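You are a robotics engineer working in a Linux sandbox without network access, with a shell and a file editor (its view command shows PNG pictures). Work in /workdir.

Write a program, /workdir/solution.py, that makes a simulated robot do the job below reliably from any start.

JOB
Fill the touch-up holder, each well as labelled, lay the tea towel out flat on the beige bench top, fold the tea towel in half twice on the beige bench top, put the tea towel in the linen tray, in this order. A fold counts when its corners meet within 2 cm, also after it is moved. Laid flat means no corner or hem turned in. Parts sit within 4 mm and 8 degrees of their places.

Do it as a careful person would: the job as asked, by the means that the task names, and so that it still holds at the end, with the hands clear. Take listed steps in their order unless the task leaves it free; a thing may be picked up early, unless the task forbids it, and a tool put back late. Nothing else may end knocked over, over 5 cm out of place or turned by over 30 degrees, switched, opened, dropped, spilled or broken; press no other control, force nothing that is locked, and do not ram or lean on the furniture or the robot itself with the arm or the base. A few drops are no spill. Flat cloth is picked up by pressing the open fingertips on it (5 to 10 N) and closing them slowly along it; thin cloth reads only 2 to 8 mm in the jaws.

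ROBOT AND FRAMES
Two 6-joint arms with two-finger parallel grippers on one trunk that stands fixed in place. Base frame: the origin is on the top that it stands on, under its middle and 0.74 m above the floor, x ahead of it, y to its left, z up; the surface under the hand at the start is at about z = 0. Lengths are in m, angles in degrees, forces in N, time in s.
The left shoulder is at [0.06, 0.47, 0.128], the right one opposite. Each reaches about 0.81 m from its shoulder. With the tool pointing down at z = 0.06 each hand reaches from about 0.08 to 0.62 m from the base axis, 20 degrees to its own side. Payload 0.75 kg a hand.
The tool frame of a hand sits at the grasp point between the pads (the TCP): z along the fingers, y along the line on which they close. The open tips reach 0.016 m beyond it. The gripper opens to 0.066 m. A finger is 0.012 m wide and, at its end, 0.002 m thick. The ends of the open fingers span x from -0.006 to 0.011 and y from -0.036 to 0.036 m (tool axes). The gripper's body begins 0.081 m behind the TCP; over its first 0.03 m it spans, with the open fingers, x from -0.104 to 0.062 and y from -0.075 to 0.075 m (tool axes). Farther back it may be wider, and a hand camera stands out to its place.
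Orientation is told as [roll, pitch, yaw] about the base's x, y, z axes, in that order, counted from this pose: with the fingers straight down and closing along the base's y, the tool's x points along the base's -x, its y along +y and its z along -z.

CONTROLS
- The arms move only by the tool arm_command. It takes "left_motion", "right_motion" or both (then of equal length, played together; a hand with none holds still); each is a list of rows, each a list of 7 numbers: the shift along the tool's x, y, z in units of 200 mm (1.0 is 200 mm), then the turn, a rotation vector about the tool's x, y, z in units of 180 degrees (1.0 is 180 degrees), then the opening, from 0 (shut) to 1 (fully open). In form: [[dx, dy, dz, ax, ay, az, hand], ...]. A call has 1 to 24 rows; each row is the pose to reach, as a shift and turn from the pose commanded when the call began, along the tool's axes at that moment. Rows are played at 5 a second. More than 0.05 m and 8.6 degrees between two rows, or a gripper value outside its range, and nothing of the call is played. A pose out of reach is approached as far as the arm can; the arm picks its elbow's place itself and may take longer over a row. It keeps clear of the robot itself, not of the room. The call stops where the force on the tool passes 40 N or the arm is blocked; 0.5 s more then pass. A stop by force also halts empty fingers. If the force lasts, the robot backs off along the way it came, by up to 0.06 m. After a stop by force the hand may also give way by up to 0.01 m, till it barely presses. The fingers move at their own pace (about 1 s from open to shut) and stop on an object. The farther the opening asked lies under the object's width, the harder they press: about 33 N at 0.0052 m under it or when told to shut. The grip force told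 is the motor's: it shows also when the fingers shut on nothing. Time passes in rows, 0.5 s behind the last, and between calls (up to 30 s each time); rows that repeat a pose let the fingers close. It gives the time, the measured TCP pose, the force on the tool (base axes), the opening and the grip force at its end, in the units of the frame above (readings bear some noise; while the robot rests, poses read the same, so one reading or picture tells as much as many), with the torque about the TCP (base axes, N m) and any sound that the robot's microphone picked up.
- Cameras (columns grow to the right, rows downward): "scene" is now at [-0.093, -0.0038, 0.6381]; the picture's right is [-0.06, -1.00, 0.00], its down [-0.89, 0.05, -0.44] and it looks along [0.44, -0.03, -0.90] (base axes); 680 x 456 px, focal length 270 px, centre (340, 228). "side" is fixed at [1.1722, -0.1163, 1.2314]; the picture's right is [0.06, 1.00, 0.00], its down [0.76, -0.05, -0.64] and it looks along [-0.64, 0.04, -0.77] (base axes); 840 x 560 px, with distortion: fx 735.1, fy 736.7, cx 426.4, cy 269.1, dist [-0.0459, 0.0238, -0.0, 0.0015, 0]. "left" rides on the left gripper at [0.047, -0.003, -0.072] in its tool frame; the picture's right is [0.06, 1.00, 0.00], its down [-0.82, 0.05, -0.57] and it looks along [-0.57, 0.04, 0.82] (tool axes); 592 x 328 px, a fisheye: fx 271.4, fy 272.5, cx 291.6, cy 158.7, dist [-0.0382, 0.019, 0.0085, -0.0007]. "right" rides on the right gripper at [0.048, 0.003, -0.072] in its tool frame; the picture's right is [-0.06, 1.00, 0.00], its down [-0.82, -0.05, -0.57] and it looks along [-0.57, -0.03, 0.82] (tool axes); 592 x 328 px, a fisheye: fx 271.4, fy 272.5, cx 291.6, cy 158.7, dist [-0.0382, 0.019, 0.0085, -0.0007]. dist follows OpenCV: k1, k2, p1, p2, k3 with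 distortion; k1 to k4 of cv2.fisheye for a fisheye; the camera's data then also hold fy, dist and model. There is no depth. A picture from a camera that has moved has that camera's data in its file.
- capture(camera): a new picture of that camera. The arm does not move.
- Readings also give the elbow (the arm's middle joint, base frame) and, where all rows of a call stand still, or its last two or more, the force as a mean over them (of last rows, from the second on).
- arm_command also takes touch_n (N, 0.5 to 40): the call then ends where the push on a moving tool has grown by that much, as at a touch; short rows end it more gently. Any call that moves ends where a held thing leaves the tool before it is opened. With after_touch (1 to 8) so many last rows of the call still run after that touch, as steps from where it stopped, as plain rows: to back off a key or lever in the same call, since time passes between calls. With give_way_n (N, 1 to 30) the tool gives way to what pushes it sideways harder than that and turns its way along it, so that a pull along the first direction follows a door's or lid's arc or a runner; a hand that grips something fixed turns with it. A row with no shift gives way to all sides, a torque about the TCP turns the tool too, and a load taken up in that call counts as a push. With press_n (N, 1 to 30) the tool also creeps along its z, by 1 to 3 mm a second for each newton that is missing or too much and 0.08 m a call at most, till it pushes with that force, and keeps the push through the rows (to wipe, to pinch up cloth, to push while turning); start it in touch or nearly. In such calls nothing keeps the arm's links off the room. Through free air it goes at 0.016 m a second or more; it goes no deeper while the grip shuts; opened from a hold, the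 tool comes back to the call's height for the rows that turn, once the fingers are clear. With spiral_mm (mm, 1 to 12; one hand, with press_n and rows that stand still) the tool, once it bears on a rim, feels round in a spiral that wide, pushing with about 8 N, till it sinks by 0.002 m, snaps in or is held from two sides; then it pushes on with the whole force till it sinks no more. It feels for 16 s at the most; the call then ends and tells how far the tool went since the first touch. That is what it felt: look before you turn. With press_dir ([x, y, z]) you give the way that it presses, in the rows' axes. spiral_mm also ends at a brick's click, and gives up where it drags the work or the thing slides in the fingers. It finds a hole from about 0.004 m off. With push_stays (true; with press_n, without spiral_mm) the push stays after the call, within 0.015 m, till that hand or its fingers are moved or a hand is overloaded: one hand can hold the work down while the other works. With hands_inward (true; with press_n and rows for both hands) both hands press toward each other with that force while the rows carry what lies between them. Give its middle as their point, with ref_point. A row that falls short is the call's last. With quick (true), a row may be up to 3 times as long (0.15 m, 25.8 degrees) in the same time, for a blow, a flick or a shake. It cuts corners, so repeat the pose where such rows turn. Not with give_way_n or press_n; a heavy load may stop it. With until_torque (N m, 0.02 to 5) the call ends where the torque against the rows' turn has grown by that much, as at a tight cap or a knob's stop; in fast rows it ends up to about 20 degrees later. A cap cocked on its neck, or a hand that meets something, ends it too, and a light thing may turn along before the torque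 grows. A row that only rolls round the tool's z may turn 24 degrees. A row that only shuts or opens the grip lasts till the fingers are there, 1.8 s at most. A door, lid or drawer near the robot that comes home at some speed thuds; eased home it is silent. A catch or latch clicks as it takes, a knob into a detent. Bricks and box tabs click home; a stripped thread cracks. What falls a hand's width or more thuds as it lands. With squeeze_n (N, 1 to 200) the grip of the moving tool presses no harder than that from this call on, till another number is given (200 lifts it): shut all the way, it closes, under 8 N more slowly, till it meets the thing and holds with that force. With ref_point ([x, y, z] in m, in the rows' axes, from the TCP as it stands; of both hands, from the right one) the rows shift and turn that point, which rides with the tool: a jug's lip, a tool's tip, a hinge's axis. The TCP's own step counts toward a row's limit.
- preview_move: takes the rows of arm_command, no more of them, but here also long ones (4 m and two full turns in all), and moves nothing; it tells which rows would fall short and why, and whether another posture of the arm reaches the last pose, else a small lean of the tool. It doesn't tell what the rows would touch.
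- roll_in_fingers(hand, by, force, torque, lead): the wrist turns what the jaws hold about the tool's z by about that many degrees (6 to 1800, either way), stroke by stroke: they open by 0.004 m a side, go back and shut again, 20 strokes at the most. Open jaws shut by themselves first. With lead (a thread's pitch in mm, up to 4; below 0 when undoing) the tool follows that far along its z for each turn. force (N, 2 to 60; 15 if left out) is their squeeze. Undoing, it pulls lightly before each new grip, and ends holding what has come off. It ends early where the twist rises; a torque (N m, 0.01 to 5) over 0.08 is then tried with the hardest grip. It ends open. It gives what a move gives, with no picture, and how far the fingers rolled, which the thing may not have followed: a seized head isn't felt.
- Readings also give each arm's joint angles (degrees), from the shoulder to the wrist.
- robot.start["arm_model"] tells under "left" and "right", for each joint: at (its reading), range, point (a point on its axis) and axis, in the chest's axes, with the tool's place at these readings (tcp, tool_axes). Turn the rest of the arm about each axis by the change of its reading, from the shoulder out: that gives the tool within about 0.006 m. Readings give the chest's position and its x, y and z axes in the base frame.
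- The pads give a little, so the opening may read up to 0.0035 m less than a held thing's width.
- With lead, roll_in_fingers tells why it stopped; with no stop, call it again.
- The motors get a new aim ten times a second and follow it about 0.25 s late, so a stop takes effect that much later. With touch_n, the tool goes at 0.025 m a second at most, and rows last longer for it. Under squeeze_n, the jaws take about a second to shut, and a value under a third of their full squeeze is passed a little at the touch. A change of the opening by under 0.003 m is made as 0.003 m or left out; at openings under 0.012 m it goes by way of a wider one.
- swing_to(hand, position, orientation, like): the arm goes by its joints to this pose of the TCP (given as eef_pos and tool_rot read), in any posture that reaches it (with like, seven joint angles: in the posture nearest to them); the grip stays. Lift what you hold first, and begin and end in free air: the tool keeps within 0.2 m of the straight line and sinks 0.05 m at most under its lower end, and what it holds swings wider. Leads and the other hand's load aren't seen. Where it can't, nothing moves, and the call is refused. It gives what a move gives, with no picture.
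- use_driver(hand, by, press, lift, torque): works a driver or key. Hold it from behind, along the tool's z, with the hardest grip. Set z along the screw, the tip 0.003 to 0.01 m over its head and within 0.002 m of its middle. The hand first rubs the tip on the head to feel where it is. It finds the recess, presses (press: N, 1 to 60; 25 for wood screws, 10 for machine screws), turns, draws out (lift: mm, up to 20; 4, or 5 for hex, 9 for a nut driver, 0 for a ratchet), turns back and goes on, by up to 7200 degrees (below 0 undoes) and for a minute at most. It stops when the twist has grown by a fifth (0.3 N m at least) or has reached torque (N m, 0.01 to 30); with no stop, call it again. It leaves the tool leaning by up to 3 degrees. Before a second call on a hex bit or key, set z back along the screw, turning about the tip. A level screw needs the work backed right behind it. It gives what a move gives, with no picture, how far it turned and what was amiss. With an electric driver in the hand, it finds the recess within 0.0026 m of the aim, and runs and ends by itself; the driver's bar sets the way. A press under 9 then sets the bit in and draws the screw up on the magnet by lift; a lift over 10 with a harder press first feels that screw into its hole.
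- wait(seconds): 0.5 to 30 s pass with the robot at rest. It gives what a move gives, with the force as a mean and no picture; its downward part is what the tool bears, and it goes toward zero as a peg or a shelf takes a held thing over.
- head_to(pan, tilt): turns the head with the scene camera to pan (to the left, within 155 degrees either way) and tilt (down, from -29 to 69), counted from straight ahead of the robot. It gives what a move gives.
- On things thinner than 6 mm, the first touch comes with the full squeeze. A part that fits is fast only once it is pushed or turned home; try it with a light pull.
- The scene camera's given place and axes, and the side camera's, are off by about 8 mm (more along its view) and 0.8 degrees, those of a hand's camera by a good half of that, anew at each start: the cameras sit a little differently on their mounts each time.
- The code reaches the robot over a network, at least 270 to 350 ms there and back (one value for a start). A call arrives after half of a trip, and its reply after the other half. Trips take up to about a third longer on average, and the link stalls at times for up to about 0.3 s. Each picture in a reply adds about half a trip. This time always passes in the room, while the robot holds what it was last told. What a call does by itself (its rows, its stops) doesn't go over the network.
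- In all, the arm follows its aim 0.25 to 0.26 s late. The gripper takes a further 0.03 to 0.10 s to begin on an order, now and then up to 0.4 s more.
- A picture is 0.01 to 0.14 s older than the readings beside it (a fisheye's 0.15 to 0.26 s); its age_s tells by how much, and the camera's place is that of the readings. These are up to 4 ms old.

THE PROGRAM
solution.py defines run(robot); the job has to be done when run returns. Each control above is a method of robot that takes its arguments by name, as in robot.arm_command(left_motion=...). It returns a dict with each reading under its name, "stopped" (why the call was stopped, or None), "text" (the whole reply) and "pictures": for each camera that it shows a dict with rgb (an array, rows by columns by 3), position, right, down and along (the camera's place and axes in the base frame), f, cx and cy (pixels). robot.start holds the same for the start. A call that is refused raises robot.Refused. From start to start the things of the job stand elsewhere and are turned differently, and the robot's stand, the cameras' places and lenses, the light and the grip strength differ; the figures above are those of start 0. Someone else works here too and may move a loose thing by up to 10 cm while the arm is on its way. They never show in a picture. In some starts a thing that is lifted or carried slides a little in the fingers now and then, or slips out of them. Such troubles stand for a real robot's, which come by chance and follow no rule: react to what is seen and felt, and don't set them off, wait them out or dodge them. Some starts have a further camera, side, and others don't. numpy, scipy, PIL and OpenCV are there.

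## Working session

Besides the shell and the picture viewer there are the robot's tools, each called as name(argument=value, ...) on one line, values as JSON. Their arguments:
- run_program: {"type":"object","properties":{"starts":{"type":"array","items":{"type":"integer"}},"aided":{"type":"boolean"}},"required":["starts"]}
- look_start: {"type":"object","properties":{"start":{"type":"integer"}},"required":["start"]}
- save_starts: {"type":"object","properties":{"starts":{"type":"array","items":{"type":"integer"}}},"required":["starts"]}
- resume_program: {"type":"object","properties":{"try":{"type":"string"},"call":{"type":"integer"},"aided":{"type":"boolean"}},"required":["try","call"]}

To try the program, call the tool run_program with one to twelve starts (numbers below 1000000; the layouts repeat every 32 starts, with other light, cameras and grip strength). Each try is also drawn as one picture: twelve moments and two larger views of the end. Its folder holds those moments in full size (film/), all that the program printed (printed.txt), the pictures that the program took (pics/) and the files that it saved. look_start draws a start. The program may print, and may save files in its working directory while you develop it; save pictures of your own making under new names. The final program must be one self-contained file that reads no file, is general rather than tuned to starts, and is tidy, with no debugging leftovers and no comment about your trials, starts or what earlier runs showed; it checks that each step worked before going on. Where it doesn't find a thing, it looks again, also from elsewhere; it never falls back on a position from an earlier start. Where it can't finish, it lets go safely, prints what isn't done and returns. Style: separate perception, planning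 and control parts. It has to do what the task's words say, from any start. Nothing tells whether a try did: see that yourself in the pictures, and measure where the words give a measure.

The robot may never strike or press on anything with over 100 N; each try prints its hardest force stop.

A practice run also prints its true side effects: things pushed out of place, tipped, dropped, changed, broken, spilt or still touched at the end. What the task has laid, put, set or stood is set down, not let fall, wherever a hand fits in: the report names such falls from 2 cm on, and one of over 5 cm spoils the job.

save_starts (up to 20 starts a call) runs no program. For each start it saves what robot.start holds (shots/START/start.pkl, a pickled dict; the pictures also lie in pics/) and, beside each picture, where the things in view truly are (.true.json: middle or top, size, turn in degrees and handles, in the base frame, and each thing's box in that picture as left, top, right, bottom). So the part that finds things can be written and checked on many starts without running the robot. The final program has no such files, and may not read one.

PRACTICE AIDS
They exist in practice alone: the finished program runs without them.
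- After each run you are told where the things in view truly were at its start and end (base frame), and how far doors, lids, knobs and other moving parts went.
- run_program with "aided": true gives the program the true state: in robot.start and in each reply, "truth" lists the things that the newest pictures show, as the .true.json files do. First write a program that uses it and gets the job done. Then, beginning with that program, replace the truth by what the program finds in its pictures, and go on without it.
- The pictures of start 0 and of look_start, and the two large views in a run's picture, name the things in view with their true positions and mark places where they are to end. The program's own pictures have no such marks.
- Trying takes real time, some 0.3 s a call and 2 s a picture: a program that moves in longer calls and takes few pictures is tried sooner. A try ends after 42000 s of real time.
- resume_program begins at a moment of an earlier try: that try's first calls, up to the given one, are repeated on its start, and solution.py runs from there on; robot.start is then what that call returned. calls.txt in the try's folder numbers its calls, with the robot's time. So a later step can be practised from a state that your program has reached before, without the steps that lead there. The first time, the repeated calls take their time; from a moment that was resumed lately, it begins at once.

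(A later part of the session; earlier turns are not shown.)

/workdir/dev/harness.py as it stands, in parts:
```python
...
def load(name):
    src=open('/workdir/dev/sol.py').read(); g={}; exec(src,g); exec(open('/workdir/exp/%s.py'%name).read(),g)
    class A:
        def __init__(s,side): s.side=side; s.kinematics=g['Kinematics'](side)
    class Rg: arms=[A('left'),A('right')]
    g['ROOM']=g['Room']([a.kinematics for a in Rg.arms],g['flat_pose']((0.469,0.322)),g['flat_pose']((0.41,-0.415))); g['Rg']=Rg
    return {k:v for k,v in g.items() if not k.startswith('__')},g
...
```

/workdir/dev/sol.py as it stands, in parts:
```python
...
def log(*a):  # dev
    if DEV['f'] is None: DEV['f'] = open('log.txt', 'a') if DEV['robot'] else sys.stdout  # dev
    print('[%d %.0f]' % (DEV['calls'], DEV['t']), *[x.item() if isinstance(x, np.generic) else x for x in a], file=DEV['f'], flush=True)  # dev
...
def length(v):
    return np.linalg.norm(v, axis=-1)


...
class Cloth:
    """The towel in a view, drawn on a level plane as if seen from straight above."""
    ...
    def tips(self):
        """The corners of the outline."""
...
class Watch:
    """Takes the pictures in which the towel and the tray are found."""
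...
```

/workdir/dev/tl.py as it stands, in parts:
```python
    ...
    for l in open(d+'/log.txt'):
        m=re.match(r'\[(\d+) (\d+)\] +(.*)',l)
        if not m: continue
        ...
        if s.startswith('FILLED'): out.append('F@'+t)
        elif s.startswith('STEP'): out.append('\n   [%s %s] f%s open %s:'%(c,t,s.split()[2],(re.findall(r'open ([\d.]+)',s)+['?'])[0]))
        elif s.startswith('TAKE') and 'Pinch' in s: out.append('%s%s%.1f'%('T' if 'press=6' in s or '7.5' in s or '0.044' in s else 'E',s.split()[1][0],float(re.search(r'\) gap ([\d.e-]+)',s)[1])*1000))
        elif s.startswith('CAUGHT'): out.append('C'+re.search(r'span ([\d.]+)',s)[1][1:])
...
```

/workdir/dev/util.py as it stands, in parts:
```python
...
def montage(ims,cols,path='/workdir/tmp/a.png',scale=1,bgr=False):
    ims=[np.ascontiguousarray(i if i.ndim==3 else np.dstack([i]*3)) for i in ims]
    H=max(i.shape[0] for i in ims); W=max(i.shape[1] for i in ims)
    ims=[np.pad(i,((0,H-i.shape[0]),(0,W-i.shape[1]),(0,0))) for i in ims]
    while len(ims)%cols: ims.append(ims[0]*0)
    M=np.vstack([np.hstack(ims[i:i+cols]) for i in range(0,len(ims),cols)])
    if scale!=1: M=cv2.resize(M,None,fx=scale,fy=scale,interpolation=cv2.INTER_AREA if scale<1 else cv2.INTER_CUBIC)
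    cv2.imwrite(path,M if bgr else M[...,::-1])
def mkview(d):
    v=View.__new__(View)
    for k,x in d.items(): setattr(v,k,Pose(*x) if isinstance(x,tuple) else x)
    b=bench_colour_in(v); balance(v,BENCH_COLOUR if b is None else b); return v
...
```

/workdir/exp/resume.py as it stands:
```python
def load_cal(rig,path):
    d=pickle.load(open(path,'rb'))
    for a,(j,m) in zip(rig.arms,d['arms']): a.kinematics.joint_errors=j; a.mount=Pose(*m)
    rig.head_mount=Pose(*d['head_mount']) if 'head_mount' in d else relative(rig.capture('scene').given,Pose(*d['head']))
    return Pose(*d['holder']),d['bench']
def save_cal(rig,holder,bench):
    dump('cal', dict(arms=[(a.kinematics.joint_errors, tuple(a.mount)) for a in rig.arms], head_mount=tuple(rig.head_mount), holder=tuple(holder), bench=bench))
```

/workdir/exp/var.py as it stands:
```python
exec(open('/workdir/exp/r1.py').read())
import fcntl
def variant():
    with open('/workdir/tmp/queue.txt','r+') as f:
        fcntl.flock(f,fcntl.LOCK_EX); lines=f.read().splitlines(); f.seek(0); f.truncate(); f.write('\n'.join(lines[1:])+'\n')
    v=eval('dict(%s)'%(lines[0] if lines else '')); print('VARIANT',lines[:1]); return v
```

```bash
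cd /workdir && for x in 32:555 36:604 39:292 40:347 36:483 32:365 36:308 36:325 36:342 39:371 54:324; do s=${x%:*}; c=${x#*:}; echo "== $x"; grep -E "^\[$c " runs/082_start$s/log.txt | grep -v "tray" | cut -c1-230; done; cd dev; cat ms.py
```

```text
== 32:555
[555 960] holder search [0.054 0.432 0.   ] -19.999999999999993 0.3821135461330414
[555 960]   holder fit [ 1.6 -0.7  0.2] [ 0.   -0.   -1.07] fits 11 of 186 hold 2.0
[555 960] STEP folds 0 TRUE [[431, -78, 1], [188, -241, 9], [336, 145, 1], [169, 268, 8]] 01 293 32 208 03 434 12 413 02 242 13 509 open 0.61 top 0.028
[555 960]   head size [512. 261.] shortfall 117 area 0.077 [0.2828 0.0228] lane -0.039
[555 960]    hem? span 0.433 outside 0.02 weave 0.09 corner 3 off [-2.  0.] z 8 corner 0 off [-7. -2.] z 1
[555 960]    hem? span 0.414 outside 0.31 weave 0.29 corner 2 off [-7. -1.] z 1 corner 1 off [-4. -2.] z 9
[555 960]   hems []
== 36:604
[604 1061] holder search [0.054 0.432 0.   ] -19.999999999999993 0.40517619252204895
[604 1061]   holder fit [0.6 0.1 2.7] [ 0.03  0.02 -3.1 ] fits 23 of 197 hold 6.0
[604 1061] STEP folds 0 TRUE [[282, -165, 1], [169, -259, 7], [399, 83, 1], [147, 219, 12]] 01 147 32 287 03 407 12 412 02 274 13 479 open 0.54 top 0.035
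[604 1061]   head size [488. 245.] shortfall 107 area 0.069 [ 0.2736 -0.0149] lane -0.043
[604 1061]    hem? span 0.429 outside 0.31 weave 0.09 corner 3 off [-2.  0.] z 12 corner 0 off [67.  6.] z 1
[604 1061]    hem? span 0.411 outside 0.12 weave 0.16 corner 2 off [-7. -5.] z 1 corner 1 off [-6. -4.] z 7
[604 1061]   hems []
== 39:292
[292 482] holder search [0.072 0.432 0.   ] 0.0 0.3969899117946625
[292 482]   holder fit [ 0.5 -3.6 -1.8] [ 0.01 -0.02  0.69] fits 7 of 93 hold 2.0
[292 482] STEP folds 0 TRUE [[356, -174, 2], [173, -284, 1], [413, 49, 1], [180, 189, 25]] 01 214 32 273 03 404 12 410 02 230 13 474 open 0.56 top 0.034
[292 482]   head size [470. 236.] shortfall 100 area 0.068 [ 0.2875 -0.044 ] lane -0.083
[292 482]    hem? span 0.421 outside 0.19 weave 0.16 corner 3 off [3. 3.] z 25 corner 0 off [32. -1.] z 2
[292 482]    hem? span 0.402 outside 0.20 weave 0.09 corner 2 off [-5.  0.] z 1 corner 1 off [-5. 10.] z 1
[292 482]   hems []
== 40:347
[347 599] holder search [0.066 0.426 0.   ] 0.0 0.3761513829231262
[347 599]   holder fit [-4.1  0.  -2.8] [ 0.03  0.02 -2.63] fits 11 of 127 hold 0.0
[347 599] STEP folds 0 TRUE [[390, -225, 1], [180, -351, 1], [310, 18, 2], [154, 138, 8]] 01 245 32 197 03 433 12 391 02 256 13 490 open 0.54 top 0.041
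[347 599]   head size [486. 233.] shortfall 109 area 0.068 [ 0.2725 -0.1101] lane -0.139
[347 599]    hem? span 0.427 outside 0.13 weave 0.06 corner 3 off [ 1. -7.] z 8 corner 0 off [0. 0.] z 1
[347 599]    hem? span 0.409 outside 0.22 weave 0.15 corner 2 off [38. -1.] z 2 corner 1 off [-3. -3.] z 1
[347 599]   hems []
== 36:483
[483 833] holder search [0.054 0.432 0.   ] -19.999999999999993 0.4046262800693512
[483 833]   holder fit [ 0.1 -6.5 -0.5] [ 0.07  0.02 -0.43] fits 20 of 197 hold 5.0
[483 833] STEP folds 0 TRUE [[373, -95, 1], [110, -210, 1], [409, 78, 1], [168, 246, 9]] 01 287 32 294 03 398 12 415 02 177 13 460 open 0.59 top 0.038
[483 833]   head size [469. 264.] shortfall 126 area 0.074 [ 0.2607 -0.0028] lane -0.043
[483 833]    hem? span 0.397 outside 0.19 weave 0.27 corner 3 off [-3. -2.] z 9 corner 0 off [-7. -3.] z 1
[483 833]    hem? span 0.413 outside 0.16 weave 0.27 corner 2 off [-7. -5.] z 1 corner 1 off [-6. -3.] z 1
[483 833]   hems [(-0.014, 1, 'corner 2 off [-7. -5.] z 1', 'corner 1 off [-6. -3.] z 1'), (0.001, 1, 'corner 3 off [-3. -2.] z 9', 'corner 0 off [-7. -3.] z 1')]
== 32:365
[365 620] holder search [0.054 0.432 0.   ] -19.999999999999993 0.3830951154232025
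[365 620]   holder fit [ 2.6 -0.7  1.5] [ 0.01  0.02 -1.16] fits 12 of 186 hold 2.0
[365 620] STEP folds 0 TRUE [[420, -95, 1], [167, -229, 14], [339, 46, 1], [157, 207, 5]] 01 287 32 243 03 400 12 325 02 163 13 436 open 0.5 top 0.035
[365 620]   head size [456. 254.] shortfall 117 area 0.065 [ 0.2859 -0.0085] lane -0.039
[365 620]    hem? span 0.398 outside 0.18 weave 0.17 corner 3 off [-1.  2.] z 5 corner 0 off [-6.  1.] z 1
[365 620]    hem? span 0.442 outside 0.00 weave 0.00 corner 3 off [-1.  2.] z 5 corner 1 off [-3. -4.] z 14
[365 620]    hem? span 0.385 outside 0.27 weave 0.16 corner 2 off [36. 43.] z 1 corner 1 off [-3. -4.] z 14
[365 620]    hem? span 0.359 outside 0.16 weave 0.25 corner 2 off [57. -6.] z 1 corner 1 off [-3. -4.] z 14
[365 620]   hems [(0.06, 1, 'corner 2 off [57. -6.] z 1', 'corner 1 off [-3. -4.] z 14')]
== 36:308
[308 504] holder search [0.054 0.432 0.   ] -19.999999999999993 0.40588319301605225
[308 504]   holder fit [ 0.  -0.8  1.2] [-0.01  0.02 -2.68] fits 18 of 197 hold 4.0
[308 504] STEP folds 0 TRUE [[338, -130, 1], [160, -242, 6], [416, 96, 1], [161, 232, 16]] 01 210 32 289 03 403 12 424 02 239 13 474 open 0.56 top 0.035
[308 504]   head size [480. 248.] shortfall 117 area 0.071 [ 0.2821 -0.014 ] lane -0.043
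[308 504]    hem? span 0.416 outside 0.25 weave 0.19 corner 3 off [ 2. -5.] z 16 corner 0 off [33. -3.] z 1
[308 504]    hem? span 0.421 outside 0.16 weave 0.15 corner 2 off [-8. -5.] z 1 corner 1 off [-6. -3.] z 6
[308 504]   hems [(0.02, 1, 'corner 3 off [ 2. -5.] z 16', 'corner 0 off [33. -3.] z 1')]
== 36:325
[325 540] holder search [0.054 0.432 0.   ] -19.999999999999993 0.40441450476646423
[325 540]   holder fit [-1.6 -1.3  1.8] [-0.01  0.   -2.31] fits 21 of 197 hold 3.0
[325 540] STEP folds 0 TRUE [[337, -99, 1], [163, -223, 6], [398, 131, 1], [150, 244, 11]] 01 214 32 273 03 391 12 425 02 238 13 467 open 0.56 top 0.034
[325 540]   head size [469. 245.] shortfall 121 area 0.071 [0.2725 0.0049] lane -0.043
[325 540]    hem? span 0.398 outside 0.24 weave 0.20 corner 3 off [ -2. -10.] z 11 corner 0 off [33.  3.] z 1
[325 540]    hem? span 0.459 outside 0.00 weave 0.09 corner 3 off [ -2. -10.] z 11 corner 1 off [-6. -2.] z 6
[325 540]    hem? span 0.421 outside 0.16 weave 0.14 corner 2 off [-6. -6.] z 1 corner 1 off [-6. -2.] z 6
[325 540]   hems [(0.023, 1, 'corner 3 off [ -2. -10.] z 11', 'corner 0 off [33.  3.] z 1')]
== 36:342
[342 576] holder search [0.054 0.432 0.   ] -19.999999999999993 0.405230313539505
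[342 576]   holder fit [-0.3 -1.1  2.3] [-0.01  0.   -3.21] fits 20 of 197 hold 3.0
[342 576] STEP folds 0 TRUE [[335, -75, 1], [152, -199, 6], [390, 152, 1], [153, 263, 1]] 01 221 32 262 03 384 12 424 02 234 13 462 open 0.56 top 0.034
[342 576]   head size [470. 251.] shortfall 121 area 0.072 [0.2629 0.0307] lane -0.043
[342 576]    hem? span 0.399 outside 0.24 weave 0.24 corner 3 off [-15.  -7.] z 1 corner 0 off [31.  4.] z 1
[342 576]    hem? span 0.458 outside 0.00 weave 0.10 corner 3 off [-15.  -7.] z 1 corner 1 off [-5. -3.] z 6
[342 576]    hem? span 0.422 outside 0.16 weave 0.15 corner 2 off [-6. -5.] z 1 corner 1 off [-5. -3.] z 6
[342 576]   hems [(0.018, 1, 'corner 3 off [-15.  -7.] z 1', 'corner 0 off [31.  4.] z 1')]
== 39:371
[371 626] holder search [0.072 0.432 0.   ] 0.0 0.3975481390953064
[371 626]   holder fit [ 0.6 -3.6 -2.2] [ 0.01 -0.01  0.54] fits 9 of 93 hold 3.0
[371 626] STEP folds 0 TRUE [[311, -182, 1], [157, -279, 1], [363, 70, 1], [174, 210, 1]] 01 182 32 235 03 415 12 405 02 257 13 489 open 0.55 top 0.031
[371 626]   head size [480. 218.] shortfall 85 area 0.068 [ 0.2538 -0.0324] lane -0.083
[371 626]    hem? span 0.431 outside 0.13 weave 0.27 corner 3 off [-1. -2.] z 1 corner 0 off [44. -1.] z 1
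[371 626]    hem? span 0.411 outside 0.25 weave 0.25 corner 3 off [-28. -39.] z 1 corner 0 off [44. -1.] z 1
[371 626]    hem? span 0.442 outside 0.00 weave 0.04 corner 3 off [-28. -39.] z 1 corner 1 off [-3.  8.] z 1
[371 626]    hem? span 0.399 outside 0.22 weave 0.04 corner 2 off [-5.  1.] z 1 corner 1 off [-3.  8.] z 1
[371 626]   hems [(-0.03, 1, 'corner 3 off [-1. -2.] z 1', 'corner 0 off [44. -1.] z 1'), (0.015, 1, 'corner 3 off [-28. -39.] z 1', 'corner 0 off [44. -1.] z 1')]
== 54:324
[324 528] holder search [0.084 0.438 0.   ] 0.0 0.40212634205818176
[324 528]   holder fit [ 0.4 -2.3 -1.2] [ 0.01 -0.01  0.52] fits 7 of 105 hold 3.0
[324 528] STEP folds 0 TRUE [[353, -212, 1], [164, -293, 1], [377, 48, 1], [210, 189, 1]] 01 206 32 219 03 426 12 402 02 261 13 484 open 0.54 top 0.032
[324 528]   head size [475. 240.] shortfall 93 area 0.067 [ 0.2867 -0.0568] lane -0.085
[324 528]    hem? span 0.431 outside 0.08 weave 0.38 corner 3 off [ 5. -1.] z 1 corner 0 off [40.  8.] z 1
[324 528]    hem? span 0.401 outside 0.00 weave 0.10 corner 3 off [ 5. -1.] z 1 corner 1 off [-10.  85.] z 1
[324 528]    hem? span 0.394 outside 0.25 weave 0.03 corner 2 off [ 1. -2.] z 1 corner 1 off [-2. 10.] z 1
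[324 528]   hems [(-0.051, 1, 'corner 3 off [ 5. -1.] z 1', 'corner 0 off [40.  8.] z 1')]
import cv2,glob,numpy as np,sys
from util import montage
ims=[]
for spec in sys.argv[3:]:
    s,cs=spec.split(':')
    for c in cs.split(','):
        f=glob.glob('/workdir/runs/%s_start%s/v%04d_survey*'%(sys.argv[1],s,int(c)))[0]
        im=cv2.resize(cv2.imread(f)[50:310,150:450,::-1],(232,201),interpolation=cv2.INTER_AREA).copy(); cv2.putText(im,s+' '+c,(3,14),0,0.5,(255,255,0),1); ims.append(im)
montage(ims,int(sys.argv[2]))
```

```bash
cd /workdir/dev && cat util.py; cat > ms2.py <<'E'
import cv2,glob,numpy as np,sys,pickle
from util import montage, mkview
import sol
from sol import *
ims=[]
for spec in sys.argv[3:]:
    s,cs=spec.split(':')
    for c in cs.split(','):
        f=glob.glob('/workdir/runs/%s_start%s/v%04d_survey*'%(sys.argv[1],s,int(c)))[0]
        d=pickle.load(open(glob.glob('/workdir/runs/%s_start%s/d%04d_survey*'%(sys.argv[1],s,int(c)))[0],'rb'))
        im=cv2.imread(f)[...,::-1].copy()
        H,W=im.shape[:2]
        im=cv2.resize(im,None,fx=1.16,fy=1.16,interpolation=cv2.INTER_CUBIC)
        for i,p in enumerate(d['truth']):
            r=(H-1-(p[0]-0)/0.002)*1.16; cc=(W-1-(p[1]+0.72)/0.002)*1.16
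            cv2.circle(im,(int(cc),int(r)),3,(255,0,255),1); cv2.putText(im,str(i),(int(cc)+4,int(r)),0,0.4,(255,0,255),1)
        im=im[70:350,145:495].copy(); cv2.putText(im,s+' '+c,(3,14),0,0.5,(255,255,0),1); ims.append(im)
montage(ims,int(sys.argv[2]))
E
python3 ms2.py 082 4 32:365,555 36:308,483,604 39:292,371 40:347,430 54:324 33:333 34:309 37:318 38:328 43:407 52:307
```

```text
import sys; sys.path.insert(0,'/workdir/dev')
from sol import *
import json,glob
NAMES=['cleaner bottle', 'swab tube', 'cavity paint pot', 'primer pot', 'thinner bottle', 'polish jar', 'grease pot', 'brush tube', 'sanding paste pot']
def start(s):
    st=pickle.load(open(f'/workdir/shots/{s}/start.pkl','rb')); th={}
    for f in glob.glob(f'/workdir/shots/{s}/pics/*.true.json'):
        for t in json.load(open(f))['things']: th[t['name']]=t
    return st,th
def rpy(v): return Rotation.from_euler('xyz',v,degrees=True).as_matrix()@FINGERS_DOWN
def montage(ims,cols,path='/workdir/tmp/a.png',scale=1,bgr=False):
    ims=[np.ascontiguousarray(i if i.ndim==3 else np.dstack([i]*3)) for i in ims]
    H=max(i.shape[0] for i in ims); W=max(i.shape[1] for i in ims)
    ims=[np.pad(i,((0,H-i.shape[0]),(0,W-i.shape[1]),(0,0))) for i in ims]
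    while len(ims)%cols: ims.append(ims[0]*0)
    M=np.vstack([np.hstack(ims[i:i+cols]) for i in range(0,len(ims),cols)])
    if scale!=1: M=cv2.resize(M,None,fx=scale,fy=scale,interpolation=cv2.INTER_AREA if scale<1 else cv2.INTER_CUBIC)
    cv2.imwrite(path,M if bgr else M[...,::-1])
def mkview(d):
    v=View.__new__(View)
    for k,x in d.items(): setattr(v,k,Pose(*x) if isinstance(x,tuple) else x)
    b=bench_colour_in(v); balance(v,BENCH_COLOUR if b is None else b); return v
KN={k.name:k for k in KINDS}
def picfile(run,call):
    """file of the picture taken by a call (as numbered in calls.txt)"""
    import glob,os
    caps=[int(l.split()[0]) for l in open(f'/workdir/runs/{run}/calls.txt') if l.split()[-1]=='capture']
    fs=sorted((f for f in glob.glob(f'/workdir/runs/{run}/pics/*.png') if not os.path.basename(f).startswith('000')),key=lambda f:int(os.path.basename(f).split('_')[0]))
    return fs[caps.index(call)] if len(fs)==len(caps) else fs[caps.index(call)-len(caps)]
```

View /workdir/tmp/a.png

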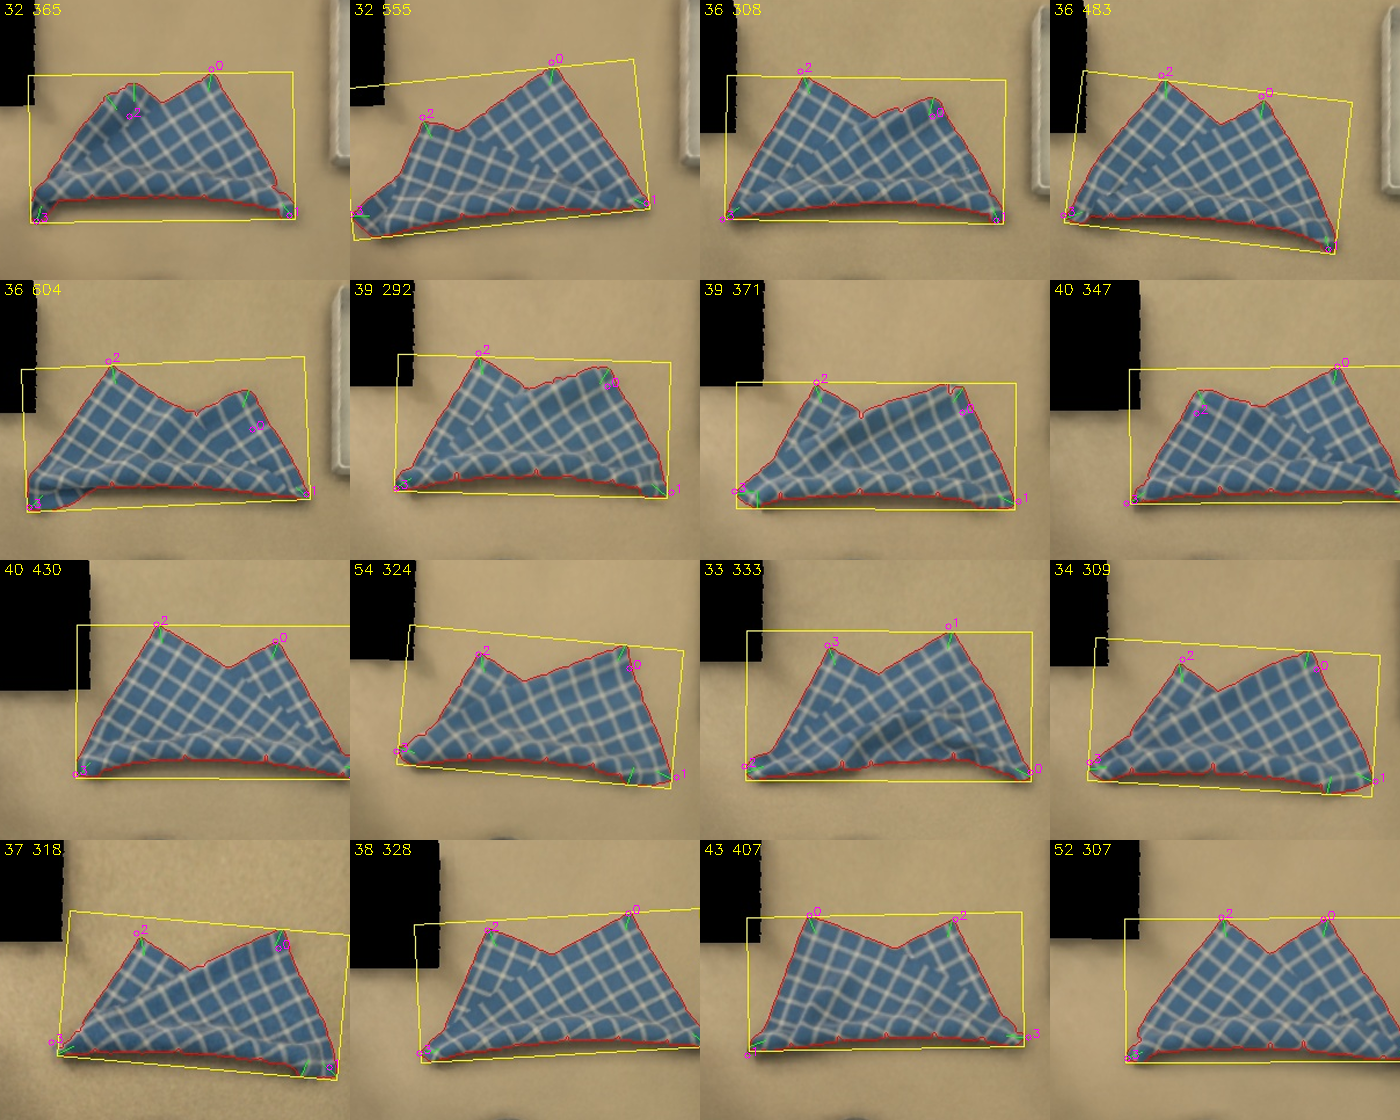

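```bash
cd /workdir/dev && cat > t90.py <<'E'
import sys,re
from util import *
for d in sorted(glob.glob('/workdir/runs/'+sys.argv[1])):
    print(d.split('/')[-1],end='')
    for l in open(d+'/log.txt'):
        m=re.match(r'\[(\d+) (\d+)\] +(.*)',l)
        if not m: continue
        c,t,s=m.groups()
        if s.startswith('STEP folds 0'):
            o=float(re.findall(r'open ([\d.]+)',s)[0])
            print('\n  ',c,'open',o,end=' ')
            if o<0.45: continue
            D=pickle.load(open(glob.glob(d+'/d%04d_survey*'%int(c))[0],'rb'))
            v=mkview(D['view']); v.colour=D['colour'].astype(np.float32)
            cl=Cloth(v,Watch.BENCH); tips=cl.tips()
            print('in',[int(min(length(t.p-p[:2]) for t in tips)*1000) for p in D['truth']],'z',(D['truth'][:,2]*1000).round().astype(int).tolist(),end=' ')
        elif s.startswith('STEP'): break
        elif s.startswith('tip '): print('|',re.search(r'angle \d+ corner \d off \[.*?\]',s)[0].replace('angle ','a').replace('corner ','c').replace('off ',''),end=' ')
        elif s.startswith('TAKE') and 'Pinch' in s: print('gap %.1f'%(float(re.search(r'\) gap ([\d.e-]+)',s)[1])*1000),end=' ')
        elif s.startswith('corner '): 
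            q=re.search(r'corner (\d) off \[(.*?)\] z (-?\d+) angle (\d+)',s); print('c%s:%.0f/%s'%(q[1],length(np.array(q[2].split(),float)),q[4]),end=' ')
    print()
E
python3 t90.py '082*'
```

```text
082_start32
   227 open 0.22 | a84 c1 [-1. -1.] gap 3.0 
   306 open 0.35 | a135 c3 [12. 12.] gap 3.0 
   365 open 0.5 in [6, 5, 55, 2] z [1, 14, 1, 5] | a130 c2 [50.  4.] gap 0.0 | a142 c2 [28. 11.] gap 3.3 
   393 open 0.45 in [6, 4, 15, 2] z [1, 7, 12, 6] 
   398 open 0.45 in [6, 4, 15, 2] z [1, 7, 12, 6] | a87 c1 [-2. -2.] gap 2.6 
   484 open 0.22 | a120 c2 [ 4. 71.] gap 3.0 
   555 open 0.61 in [7, 4, 6, 2] z [1, 9, 1, 8] | a95 c1 [-1. -1.] gap 2.2 
   642 open 0.17 | a140 c1 [ 35. -37.] gap 4.1 
082_start33
   237 open 0.22 | a83 c1 [ 3. -1.] gap 14.3 
   275 open 0.25 | a133 c2 [  2. -18.] gap 3.0 
   333 open 0.58 in [7, 10, 9, 5] z [2, 1, 1, 3] | a104 c2 [-3.  1.] gap 2.0 | a106 c1 [-2. -6.] gap 2.5 
   377 open 0.97 in [9, 11, 6, 26] z [1, 2, 1, 1] c3:15/135 c2:6/97 c0:2/115 c1:7/118 | a137 c3 [-19.  -3.] gap 2.2 | a103 c0 [-1. -3.] gap 3.5 
   423 open 0.96 in [8, 11, 7, 26] z [1, 2, 1, 1] c3:25/133 c2:5/95 c0:2/110 c1:5/112 | a102 c2 [-4. -1.] gap 2.7 | a110 c1 [-2. -4.] gap 2.7 
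   472 open 0.97 in [8, 12, 19, 24] z [1, 2, 1, 1] c3:12/141 c2:12/118 c0:3/109 c1:6/114 | a133 c3 [-20.  -3.] gap 2.7 | a104 c0 [ 1. -2.] gap 2.5 
   525 open 0.98 in [9, 12, 6, 7] z [1, 2, 1, 1] c3:5/121 c2:4/105 c0:2/105 c1:6/117 | a106 c2 [-3. -1.] gap 2.5 | a113 c1 [-2. -4.] gap 2.5 
   570 open 1.0 in [8, 8, 6, 7] z [1, 3, 1, 1] c3:7/126 c2:6/109 c0:4/106 c1:4/108 | a116 c3 [-1.  0.] gap 2.5 | a103 c0 [ 0. -2.] gap 3.0 
082_start34
   235 open 0.22 | a111 c1 [ 0. 42.] gap 2.9 
   309 open 0.56 in [35, 6, 9, 9] z [2, 1, 1, 1] | a94 c3 [-6.  3.] gap 3.1 | a105 c0 [31. 20.] gap 2.6 
   347 open 0.73 in [49, 15, 6, 26] z [2, 1, 1, 1] | a85 c2 [-3.  5.] gap 2.9 | a102 c1 [-18.   8.] gap 2.1 
   391 open 0.85 in [7, 19, 38, 10] z [1, 1, 1, 1] c2:37/102 c3:9/107 c1:34/124 c0:22/95 | a109 c3 [-6.  7.] gap 2.6 | a95 c0 [-3.  7.] gap 2.6 
   434 open 0.98 in [11, 6, 4, 13] z [1, 1, 9, 1] c2:8/109 c3:9/108 c1:7/100 c0:10/106 c2:8/111 c3:9/115 c1:6/96 c0:11/107 
082_start36
   238 open 0.25 | a88 c1 [-5. -1.] gap 3.7 
   308 open 0.56 in [33, 6, 9, 5] z [1, 6, 1, 16] | a98 c3 [-11.  -8.] gap 3.7 
   325 open 0.56 in [33, 6, 8, 10] z [1, 6, 1, 11] | a72 c3 [-9. -8.] gap 3.1 
   342 open 0.56 in [31, 6, 7, 16] z [1, 6, 1, 1] | a122 c3 [-10.  -6.] gap 4.7 | a113 c0 [13.  9.] gap 2.2 
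   383 open 0.74 in [24, 8, 7, 34] z [15, 1, 1, 2] | a96 c1 [-8. -3.] gap 0.0 | a90 c1 [-8. -4.] gap 2.8 
   483 open 0.59 in [7, 6, 8, 3] z [1, 1, 1, 9] | a96 c2 [-6. -3.] gap 1.9 | a82 c1 [-5. -4.] gap 7.7 
   520 open 0.5 in [105, 10, 7, 6] z [1, 1, 1, 13] | a165 c1 [31. 29.] gap 2.5 
   604 open 0.54 in [67, 7, 8, 1] z [1, 7, 1, 12] | a86 c1 [-6. -3.] gap 2.5 
082_start37
   258 open 0.24 | a67 c1 [-1.  4.] gap 5.8 
   318 open 0.56 in [32, 16, 9, 22] z [1, 1, 1, 2] | a86 c3 [-1.  1.] gap 2.6 | a108 c0 [29. 15.] gap 3.7 
   363 open 0.85 in [53, 15, 7, 35] z [2, 1, 1, 1] c2:1/97 c3:34/114 c1:2/106 c0:33/118 | a98 c2 [-1. -0.] gap 2.6 | a101 c1 [-4.  1.] gap 2.1 
   414 open 0.99 in [17, 16, 9, 6] z [1, 1, 7, 1] c2:2/107 c3:4/102 c1:4/114 c0:8/95 
082_start38
   226 open 0.25 | a77 c1 [9. 3.] gap 3.0 
   328 open 0.57 in [2, 11, 2, 3] z [1, 8, 1, 2] | a88 c3 [ 3. -3.] gap 4.2 | a96 c0 [2. 1.] gap 2.7 
   371 open 0.84 in [6, 6, 7, 8] z [4, 2, 9, 1] | a108 c2 [ 6. -0.] gap 0.0 | a111 c2 [ 6. -1.] gap 2.3 | a99 c1 [ 5. -0.] gap 2.3 
   425 open 0.98 in [7, 3, 4, 284] z [6, 1, 2, 2] c2:8/104 c3:3/94 c1:7/122 c0:4/106 | a94 c3 [2. 1.] gap 2.3 | a107 c0 [3. 3.] gap 2.3 
   473 open 0.99 in [13, 4, 4, 2] z [9, 2, 5, 1] c2:6/102 c3:1/109 c1:5/109 c0:6/113 c2:6/105 c3:1/109 c1:6/110 c0:4/104 
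082_start39
   236 open 0.26 | a68 c1 [ 0. -1.] gap 4.8 
   292 open 0.56 in [32, 11, 4, 4] z [2, 1, 1, 25] | a98 c1 [-3. -1.] gap 2.8 
   371 open 0.55 in [44, 8, 5, 2] z [1, 1, 1, 1] | a99 c3 [-3. -1.] gap 3.6 | a122 c0 [50. 11.] gap 3.6 
   411 open 0.7 in [53, 9, 70, 18] z [1, 1, 1, 1] | a85 c3 [-2.  0.] gap 2.4 | a114 c0 [51. -6.] gap 2.8 
   454 open 0.83 in [56, 8, 1, 38] z [1, 1, 6, 2] | a101 c2 [-0. -2.] gap 2.4 | a102 c1 [-4.  0.] gap 2.4 
   493 open 0.99 in [10, 21, 1, 288] z [1, 1, 3, 4] c2:4/108 c3:4/99 c1:13/137 c0:8/107 | a105 c3 [-2. -1.] gap 2.8 | a99 c0 [-6. -2.] gap 2.4 
   536 open 0.98 in [8, 24, 1, 4] z [1, 1, 3, 1] c2:1/104 c3:5/114 c1:15/136 c0:7/109 | a116 c3 [-3. -0.] gap 2.4 | a106 c0 [-5. -0.] gap 2.4 
   589 open 0.97 in [9, 27, 2, 27] z [1, 1, 3, 1] c2:3/107 c3:9/162 c1:15/136 c0:9/113 | a105 c2 [ 0. -1.] gap 2.4 | a133 c1 [-20.  -1.] gap 2.4 
082_start40
   226 open 0.21 | a67 c1 [ 9. -0.] gap 6.6 
   347 open 0.54 in [0, 4, 38, 7] z [1, 1, 2, 8] | a97 c1 [3. 1.] gap 2.9 
   430 open 0.59 in [1, 20, 3, 2] z [1, 24, 1, 1] | a97 c2 [1. 3.] gap 2.6 | a97 c1 [1. 1.] gap 3.7 
   473 open 0.86 in [3, 5, 2, 0] z [1, 4, 1, 1] | a103 c3 [4. 1.] gap 2.0 | a107 c0 [2. 2.] gap 3.1 
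   514 open 0.98 in [3, 2, 1, 3] z [1, 1, 1, 2] c3:5/107 c2:1/110 c0:6/117 c1:3/101 
082_start41
082_start43
   243 open 0.22 | a87 c1 [9. 9.] gap 6.5 
   316 open 0.17 | a130 c1 [-31.  -4.] gap 3.3 
   407 open 0.57 in [3, 15, 6, 8] z [1, 7, 1, 2] | a101 c0 [0. 4.] gap 2.5 | a86 c3 [5. 3.] gap 2.6 
   446 open 0.85 in [2, 5, 35, 28] z [2, 9, 1, 2] | a99 c1 [1. 1.] gap 2.3 | a134 c2 [-17. -16.] gap 2.0 
   489 open 0.95 in [1, 4, 11, 6] z [1, 7, 1, 1] c1:3/114 c0:3/103 c2:12/101 c3:5/96 | a101 c0 [0. 4.] gap 2.7 | a105 c3 [5. 2.] gap 2.0 
   532 open 0.97 in [2, 5, 8, 7] z [1, 7, 1, 1] c1:1/115 c0:3/113 c2:8/93 c3:3/110 | a113 c1 [1. 2.] gap 2.9 | a97 c2 [7. 3.] gap 2.3 
   578 open 0.97 in [1, 2, 7, 6] z [1, 6, 1, 1] c1:2/114 c0:3/117 c2:7/109 c3:5/107 c1:1/112 c0:2/112 c2:8/108 c3:5/103 
082_start52
   233 open 0.22 | a93 c1 [3. 5.] gap 3.8 
   307 open 0.6 in [7, 7, 3, 4] z [1, 16, 1, 10] | a95 c2 [4. 2.] gap 2.4 gap 4.2 
   346 open 0.76 in [5, 29, 2, 1] z [2, 25, 1, 6] | a96 c3 [ 3. -2.] gap 2.2 | a102 c0 [2. 2.] gap 2.2 
   389 open 0.95 in [5, 5, 1, 7] z [1, 1, 1, 1] | a107 c2 [2. 0.] gap 2.4 | a100 c1 [0. 2.] gap 2.5 
   430 open 1.0 in [5, 9, 0, 1] z [1, 4, 1, 7] c3:4/118 c2:1/101 c0:4/111 c1:2/110 c3:4/116 c2:1/104 c0:5/117 c1:3/112 
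082_start54
   231 open 0.19 | a88 c1 [10.  2.] gap 3.4 
   324 open 0.54 in [41, 9, 2, 5] z [1, 1, 1, 1] | a88 c3 [ 6. -1.] gap 3.4 | a108 c0 [42. 13.] gap 0.9 | a100 c0 [33. 15.] gap 4.3 
   380 open 0.73 in [41, 8, 7, 9] z [1, 1, 10, 1] | a131 c3 [ 6. -4.] gap 3.7 | a107 c0 [56. -7.] gap 2.8 
   420 open 0.78 in [50, 8, 6, 49] z [2, 1, 8, 1] | a104 c2 [ 5. -3.] gap 0.0 | a108 c2 [ 6. -3.] gap 2.8 | a101 c1 [ 4. -1.] gap 2.2 
   472 open 0.97 in [4, 10, 7, 6] z [8, 1, 5, 4] | a106 c3 [ 6. -3.] gap 2.2 | a102 c0 [ 5. -1.] gap 1.5 
   511 open 0.99 in [4, 9, 8, 281] z [11, 1, 5, 7] c2:6/107 c3:10/113 c1:6/113 c0:9/112 c2:6/106 c3:8/116 c1:6/111 c0:5/105 
```

```bash
cd /workdir && for s in 34 38 40 43 52; do echo == $s; grep -E "(pinched|fold_hang|fold_down|STEP folds [12]|strip|packet|carry|in_tray) TRUE" runs/082_start$s/log.txt | tail -12 | cut -c1-170; done; ls runs/082_start38 | grep -v "^[dv]0"; python3 - <<'E'
import json,glob
f=sorted(glob.glob('/workdir/runs/082_start38/pics/*.true.json'))
print(len(f))
if f:
  for t in json.load(open(f[-1]))['things']:
    if t['name']=='tea towel': print(t)
E
```

```text
== 34
[601 1038] strip TRUE [[522, 37, 2], [532, 31, 1], [102, 72, 1], [113, 71, 5]] 01 12 32 12 03 410 12 432 02 421 13 421 open 0.51 top 0.013
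[628 1081] pinched TRUE [[506, 26, 2], [513, 22, 1], [121, 72, 1], [131, 71, 4]] 01 8 32 10 03 378 12 395 02 388 13 385 open 0.47 top 0.022
[639 1096] fold_hang TRUE [[503, 52, 17], [503, 43, 7], [485, 56, 10], [481, 51, 16]] 01 13 32 9 03 22 12 22 02 20 13 25 open 0.06 top 0.226
[652 1114] fold_down TRUE [[377, 51, 5], [379, 53, 4], [373, 59, 3], [360, 59, 1]] 01 3 32 13 03 19 12 9 02 9 13 20 open 0.26 top 0.029
[659 1133] STEP folds 2 TRUE [[374, 50, 6], [377, 52, 4], [371, 58, 3], [359, 58, 1]] 01 4 32 12 03 18 12 9 02 9 13 19 open 0.27 top 0.017
[661 1138] packet TRUE [[374, 50, 6], [377, 52, 4], [371, 58, 3], [359, 58, 1]] 01 4 32 12 03 18 12 9 02 9 13 19 open 0.27 top 0.017
[672 1157] STEP folds 2 TRUE [[488, -81, 5], [490, -79, 3], [484, -73, 3], [472, -73, 1]] 01 3 32 12 03 18 12 8 02 9 13 19 open 0.27 top 0.018
[674 1162] packet TRUE [[488, -81, 5], [490, -79, 3], [484, -73, 3], [472, -73, 1]] 01 3 32 12 03 18 12 8 02 9 13 19 open 0.27 top 0.018
[685 1187] carry TRUE [[411, -76, 82], [412, -83, 70], [402, -74, 72], [396, -80, 75]] 01 14 32 9 03 17 12 14 02 14 13 17 open 0.06 top 0.289
[696 1206] in_tray TRUE [[506, -393, 11], [512, -396, 9], [508, -388, 7], [504, -391, 5]] 01 7 32 5 03 7 12 9 02 7 13 10 open 0.24 top 0.041
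[701 1216] STEP folds 2 TRUE [[500, -393, 11], [506, -396, 9], [502, -388, 7], [498, -391, 5]] 01 7 32 5 03 7 12 9 02 7 13 10 open 0.27 top 0.02
[703 1221] packet TRUE [[500, -393, 11], [506, -396, 9], [502, -388, 7], [498, -391, 5]] 01 7 32 5 03 7 12 9 02 7 13 10 open 0.27 top 0.02
== 38
[563 972] strip TRUE [[525, -21, 7], [524, -23, 1], [117, 33, 1], [119, 37, 5]] 01 6 32 6 03 410 12 411 02 412 13 409 open 0.51 top 0.013
[581 1002] pinched TRUE [[513, -32, 7], [512, -34, 1], [126, 21, 1], [128, 25, 5]] 01 6 32 6 03 389 12 390 02 391 13 389 open 0.46 top 0.025
[593 1019] fold_hang TRUE [[500, 64, 18], [494, 57, 14], [485, 51, 11], [482, 63, 24]] 01 10 32 18 03 19 12 11 02 21 13 17 open 0.05 top 0.228
[606 1036] fold_down TRUE [[373, 56, 8], [371, 55, 2], [369, 45, 1], [352, 60, 1]] 01 6 32 23 03 22 12 10 02 14 13 20 open 0.25 top 0.03
[613 1054] STEP folds 2 TRUE [[372, 57, 9], [370, 55, 2], [368, 46, 1], [351, 60, 1]] 01 8 32 22 03 23 12 9 02 14 13 20 open 0.26 top 0.019
[615 1059] packet TRUE [[372, 57, 9], [370, 55, 2], [368, 46, 1], [351, 60, 1]] 01 8 32 22 03 23 12 9 02 14 13 20 open 0.26 top 0.019
[627 1080] STEP folds 2 TRUE [[485, -131, 8], [483, -132, 2], [482, -141, 1], [464, -127, 1]] 01 6 32 23 03 22 12 9 02 13 13 20 open 0.27 top 0.02
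[629 1085] packet TRUE [[485, -131, 8], [483, -132, 2], [482, -141, 1], [464, -127, 1]] 01 6 32 23 03 22 12 9 02 13 13 20 open 0.27 top 0.02
[640 1109] carry TRUE [[403, -139, 82], [402, -146, 74], [403, -156, 70], [388, -154, 72]] 01 11 32 15 03 23 12 11 02 21 13 16 open 0.08 top 0.286
[651 1128] in_tray TRUE [[459, -447, 16], [460, -449, 10], [459, -454, 8], [454, -449, 5]] 01 6 32 8 03 12 12 5 02 11 13 8 open 0.24 top 0.044
[657 1138] STEP folds 2 TRUE [[459, -447, 16], [460, -449, 10], [459, -454, 8], [454, -448, 5]] 01 6 32 8 03 12 12 5 02 11 13 8 open 0.26 top 0.02
[659 1143] packet TRUE [[459, -447, 16], [460, -449, 10], [459, -454, 8], [454, -448, 5]] 01 6 32 8 03 12 12 5 02 11 13 8 open 0.26 top 0.02
== 40
[586 1066] strip TRUE [[529, -29, 1], [533, -27, 2], [120, 32, 3], [118, 32, 1]] 01 5 32 3 03 416 12 417 02 414 13 419 open 0.51 top 0.008
[639 1146] pinched TRUE [[503, -12, 1], [507, -9, 2], [118, 18, 3], [116, 17, 1]] 01 5 32 3 03 388 12 390 02 386 13 392 open 0.46 top 0.024
[650 1163] fold_hang TRUE [[491, 54, 12], [487, 60, 17], [470, 44, 17], [474, 40, 11]] 01 9 32 8 03 22 12 23 02 24 13 25 open 0.06 top 0.231
[663 1183] fold_down TRUE [[373, 68, 1], [372, 72, 1], [352, 62, 1], [371, 52, 1]] 01 4 32 21 03 16 12 22 02 22 13 20 open 0.25 top 0.031
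[670 1202] STEP folds 2 TRUE [[371, 67, 1], [370, 71, 1], [351, 61, 1], [369, 52, 1]] 01 4 32 20 03 15 12 21 02 21 13 19 open 0.27 top 0.02
[672 1208] packet TRUE [[371, 67, 1], [370, 71, 1], [351, 61, 1], [369, 52, 1]] 01 4 32 20 03 15 12 21 02 21 13 19 open 0.27 top 0.02
[684 1229] STEP folds 2 TRUE [[480, -128, 1], [478, -124, 1], [459, -134, 1], [478, -143, 1]] 01 4 32 21 03 15 12 21 02 22 13 19 open 0.27 top 0.02
[686 1234] packet TRUE [[480, -128, 1], [478, -124, 1], [459, -134, 1], [478, -143, 1]] 01 4 32 21 03 15 12 21 02 22 13 19 open 0.27 top 0.02
[697 1259] carry TRUE [[389, -132, 68], [391, -135, 73], [371, -133, 72], [381, -143, 66]] 01 6 32 15 03 14 12 20 02 18 13 15 open 0.06 top 0.286
[708 1278] in_tray TRUE [[461, -439, 7], [461, -440, 9], [453, -439, 5], [463, -449, 7]] 01 2 32 14 03 10 12 9 02 8 13 9 open 0.24 top 0.042
[714 1288] STEP folds 2 TRUE [[461, -439, 7], [462, -440, 9], [453, -439, 5], [463, -449, 7]] 01 2 32 14 03 10 12 10 02 8 13 9 open 0.26 top 0.026
[716 1294] packet TRUE [[461, -439, 7], [462, -440, 9], [453, -439, 5], [463, -449, 7]] 01 2 32 14 03 10 12 10 02 8 13 9 open 0.26 top 0.026
== 43
[663 1184] strip TRUE [[102, 72, 3], [104, 69, 1], [530, 32, 1], [531, 35, 3]] 01 4 32 4 03 431 12 428 02 430 13 428 open 0.52 top 0.009
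[711 1256] pinched TRUE [[109, 60, 3], [112, 57, 1], [503, 46, 1], [505, 49, 3]] 01 5 32 4 03 396 12 391 02 394 13 393 open 0.47 top 0.02
[722 1271] fold_hang TRUE [[468, 49, 11], [480, 38, 9], [496, 43, 11], [494, 49, 17]] 01 16 32 9 03 27 12 17 02 29 13 20 open 0.07 top 0.231
[735 1288] fold_down TRUE [[356, 60, 1], [371, 49, 1], [373, 60, 1], [372, 63, 2]] 01 19 32 3 03 16 12 11 02 17 13 14 open 0.25 top 0.027
[742 1307] STEP folds 2 TRUE [[354, 59, 1], [369, 48, 1], [371, 59, 1], [370, 62, 2]] 01 19 32 3 03 16 12 11 02 17 13 14 open 0.26 top 0.021
[744 1312] packet TRUE [[354, 59, 1], [369, 48, 1], [371, 59, 1], [370, 62, 2]] 01 19 32 3 03 16 12 11 02 17 13 14 open 0.26 top 0.021
[755 1330] STEP folds 2 TRUE [[461, -76, 1], [476, -87, 1], [478, -76, 1], [476, -73, 2]] 01 19 32 4 03 15 12 11 02 17 13 14 open 0.26 top 0.021
[757 1335] packet TRUE [[461, -76, 1], [476, -87, 1], [478, -76, 1], [476, -73, 2]] 01 19 32 4 03 15 12 11 02 17 13 14 open 0.26 top 0.021
[768 1359] carry TRUE [[377, -100, 60], [393, -111, 58], [396, -102, 58], [403, -112, 62]] 01 20 32 13 03 29 12 9 02 19 13 11 open 0.07 top 0.286
[779 1378] in_tray TRUE [[517, -408, 5], [524, -417, 6], [523, -410, 7], [526, -416, 8]] 01 11 32 7 03 12 12 7 02 7 13 3 open 0.25 top 0.041
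[784 1387] STEP folds 2 TRUE [[512, -408, 5], [518, -417, 6], [518, -410, 7], [521, -416, 8]] 01 11 32 7 03 12 12 7 02 7 13 4 open 0.26 top 0.022
[786 1392] packet TRUE [[512, -408, 5], [518, -417, 6], [518, -410, 7], [521, -416, 8]] 01 11 32 7 03 12 12 7 02 7 13 4 open 0.26 top 0.022
== 52
[520 874] strip TRUE [[526, -24, 1], [529, -22, 6], [118, 37, 4], [119, 33, 1]] 01 6 32 5 03 411 12 415 02 413 13 414 open 0.51 top 0.01
[575 961] pinched TRUE [[507, -19, 1], [509, -18, 6], [119, 30, 3], [120, 27, 1]] 01 5 32 4 03 390 12 393 02 391 13 392 open 0.46 top 0.021
[586 977] fold_hang TRUE [[485, 51, 9], [490, 61, 16], [469, 59, 14], [475, 49, 11]] 01 13 32 12 03 10 12 21 02 19 13 20 open 0.06 top 0.228
[599 994] fold_down TRUE [[374, 58, 3], [372, 64, 8], [356, 63, 1], [371, 51, 2]] 01 8 32 19 03 8 12 17 02 19 13 14 open 0.26 top 0.029
[606 1012] STEP folds 2 TRUE [[372, 58, 3], [370, 64, 8], [354, 63, 1], [369, 51, 2]] 01 8 32 19 03 8 12 17 02 19 13 14 open 0.26 top 0.024
[608 1017] packet TRUE [[372, 58, 3], [370, 64, 8], [354, 63, 1], [369, 51, 2]] 01 8 32 19 03 8 12 17 02 19 13 14 open 0.26 top 0.024
[620 1038] STEP folds 2 TRUE [[484, -134, 3], [482, -128, 8], [466, -129, 1], [481, -141, 2]] 01 8 32 19 03 8 12 17 02 19 13 14 open 0.27 top 0.024
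[622 1042] packet TRUE [[484, -134, 3], [482, -128, 8], [466, -129, 1], [481, -141, 2]] 01 8 32 19 03 8 12 17 02 19 13 14 open 0.27 top 0.024
[633 1066] carry TRUE [[398, -135, 70], [403, -132, 77], [385, -129, 73], [392, -139, 69]] 01 9 32 13 03 7 12 19 02 15 13 15 open 0.07 top 0.287
[644 1084] in_tray TRUE [[511, -445, 9], [510, -446, 14], [506, -441, 5], [512, -449, 8]] 01 5 32 10 03 4 12 11 02 8 13 7 open 0.24 top 0.042
[649 1094] STEP folds 2 TRUE [[504, -444, 9], [503, -445, 14], [499, -440, 5], [506, -448, 8]] 01 5 32 11 03 5 12 11 02 8 13 7 open 0.26 top 0.019
[651 1099] packet TRUE [[504, -444, 9], [503, -445, 14], [499, -440, 5], [506, -448, 8]] 01 5 32 11 03 5 12 11 02 8 13 7 open 0.26 top 0.019
calls.txt
film
film.png
log.txt
pics
printed.txt
solution.py
0
```

```bash
cd /workdir && cat exp/f2.py exp/r1.py; cat tmp/queue.txt; for d in runs/06[5-9]* runs/07* runs/08[01]*; do n=$(grep -c "fold_down TRUE.*open 0.2" $d/log.txt 2>/dev/null); if [ "${n:-0}" -gt 0 ]; then echo "== $d $(grep -h VARIANT $d/log.txt | head -1 | cut -c1-120)"; grep -E "fold_down TRUE.*open 0.2" $d/log.txt | cut -c1-150; fi; done
```

```text
exec(open('/workdir/exp/var.py').read())
def run(robot):
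    global SECOND_FOLD
    v=variant(); DEV['lenient']=True; DEV.update(v)
    rig,job=resume(robot,'/workdir/runs/073_start3/d0043_cal.pkl',1)
    base=SECOND_FOLD=SECOND_FOLD._replace(**v.get('fold',{}))
    if v.get('undo'): SECOND_FOLD=base._replace(least_gaps=(0.02,0.02))
    for i in range(7):
        try:
            cloth=job.watch.survey()
            if job.folds==2: job.folding.inspect_packet(cloth.slab(),0); break
            if job.folds==0: break
            job.step(cloth); job.hands.park(*rig.arms)
        except Trouble as t:
            log('TROUBLE',t); side_shot(rig,'trouble'); job.withdraw(); SECOND_FOLD=base
exec(open('/workdir/exp/resume.py').read())
def resume(robot,cal,folds=0):
    rig=Rig(robot); holder,bench=load_cal(rig,cal); save_cal(rig,holder,bench)
    for a in rig.arms: a.told_gap=FULL_GAP if a.gap>0.02 else 0.0; rig.regain_command(a)
    rig.overview()
    stock=Stock([a.kinematics for a in rig.arms],holder,bench); stock.seated=set(KINDS)
    job=TowelJob(rig,stock); job.folds=folds
    return rig,job

== runs/065_start0 [3 834] VARIANT pinches=[(0.062,8)],rise=0.035,gap=0.03,z=0.014,hang=0.193
[49 915] fold_down TRUE [[374, 67, 5], [365, 70, 8], [354, 61, 1], [374, 53, 1]] 01 10 32 22 03 15 12 16 02 21 13 20 open 0.26 top 0.037
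== runs/066_start0 [3 834] VARIANT pinches=[(0.062,8)],rise=0.012,press=1,gap=0.048,hang=0.193
[46 907] fold_down TRUE [[377, 55, 3], [372, 54, 6], [360, 35, 1], [378, 28, 1]] 01 6 32 19 03 27 12 23 02 26 13 27 open 0.26 top 0.03
== runs/067_start0 [3 834] VARIANT press=3
[55 923] fold_down TRUE [[383, 41, 8], [375, 41, 10], [367, 45, 1], [382, 39, 5]] 01 8 32 17 03 4 12 13 02 18 13 9 open 0.25 top 0.029
== runs/068_start0 [3 834] VARIANT press=1.5,gaps=(0.044,0.052)
[49 912] fold_down TRUE [[390, -43, 24], [378, 42, 5], [365, 59, 1], [352, -73, 1]] 01 88 32 133 03 54 12 22 02 108 13 118 open 0.29 top 0.033
== runs/069_start0 [3 834] VARIANT press=6
[48 908] fold_down TRUE [[384, 43, 7], [380, 40, 10], [368, 44, 1], [384, 35, 2]] 01 6 32 18 03 9 12 16 02 17 13 10 open 0.26 top 0.028
== runs/070_start0 
[126 932] fold_down TRUE [[378, 56, 7], [368, 60, 10], [367, 52, 1], [377, 47, 4]] 01 11 32 12 03 10 12 12 02 13 13 17 open 0.26 top 0.03
== runs/073_start3 
[454 780] fold_down TRUE [[362, 60, 6], [373, 55, 4], [367, 72, 2], [363, 74, 1]] 01 12 32 5 03 15 12 18 02 14 13 22 open 0.25 top 0.028
== runs/080_start3 
[114 842] fold_down TRUE [[356, 87, 1], [375, 68, 3], [371, 66, 2], [367, 68, 1]] 01 27 32 5 03 22 12 5 02 26 13 8 open 0.26 top 0.029
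== runs/081_start3 
[140 871] fold_down TRUE [[368, 77, 6], [376, 74, 4], [372, 72, 2], [366, 74, 1]] 01 9 32 6 03 6 12 5 02 8 13 10 open 0.26 top 0.027
```

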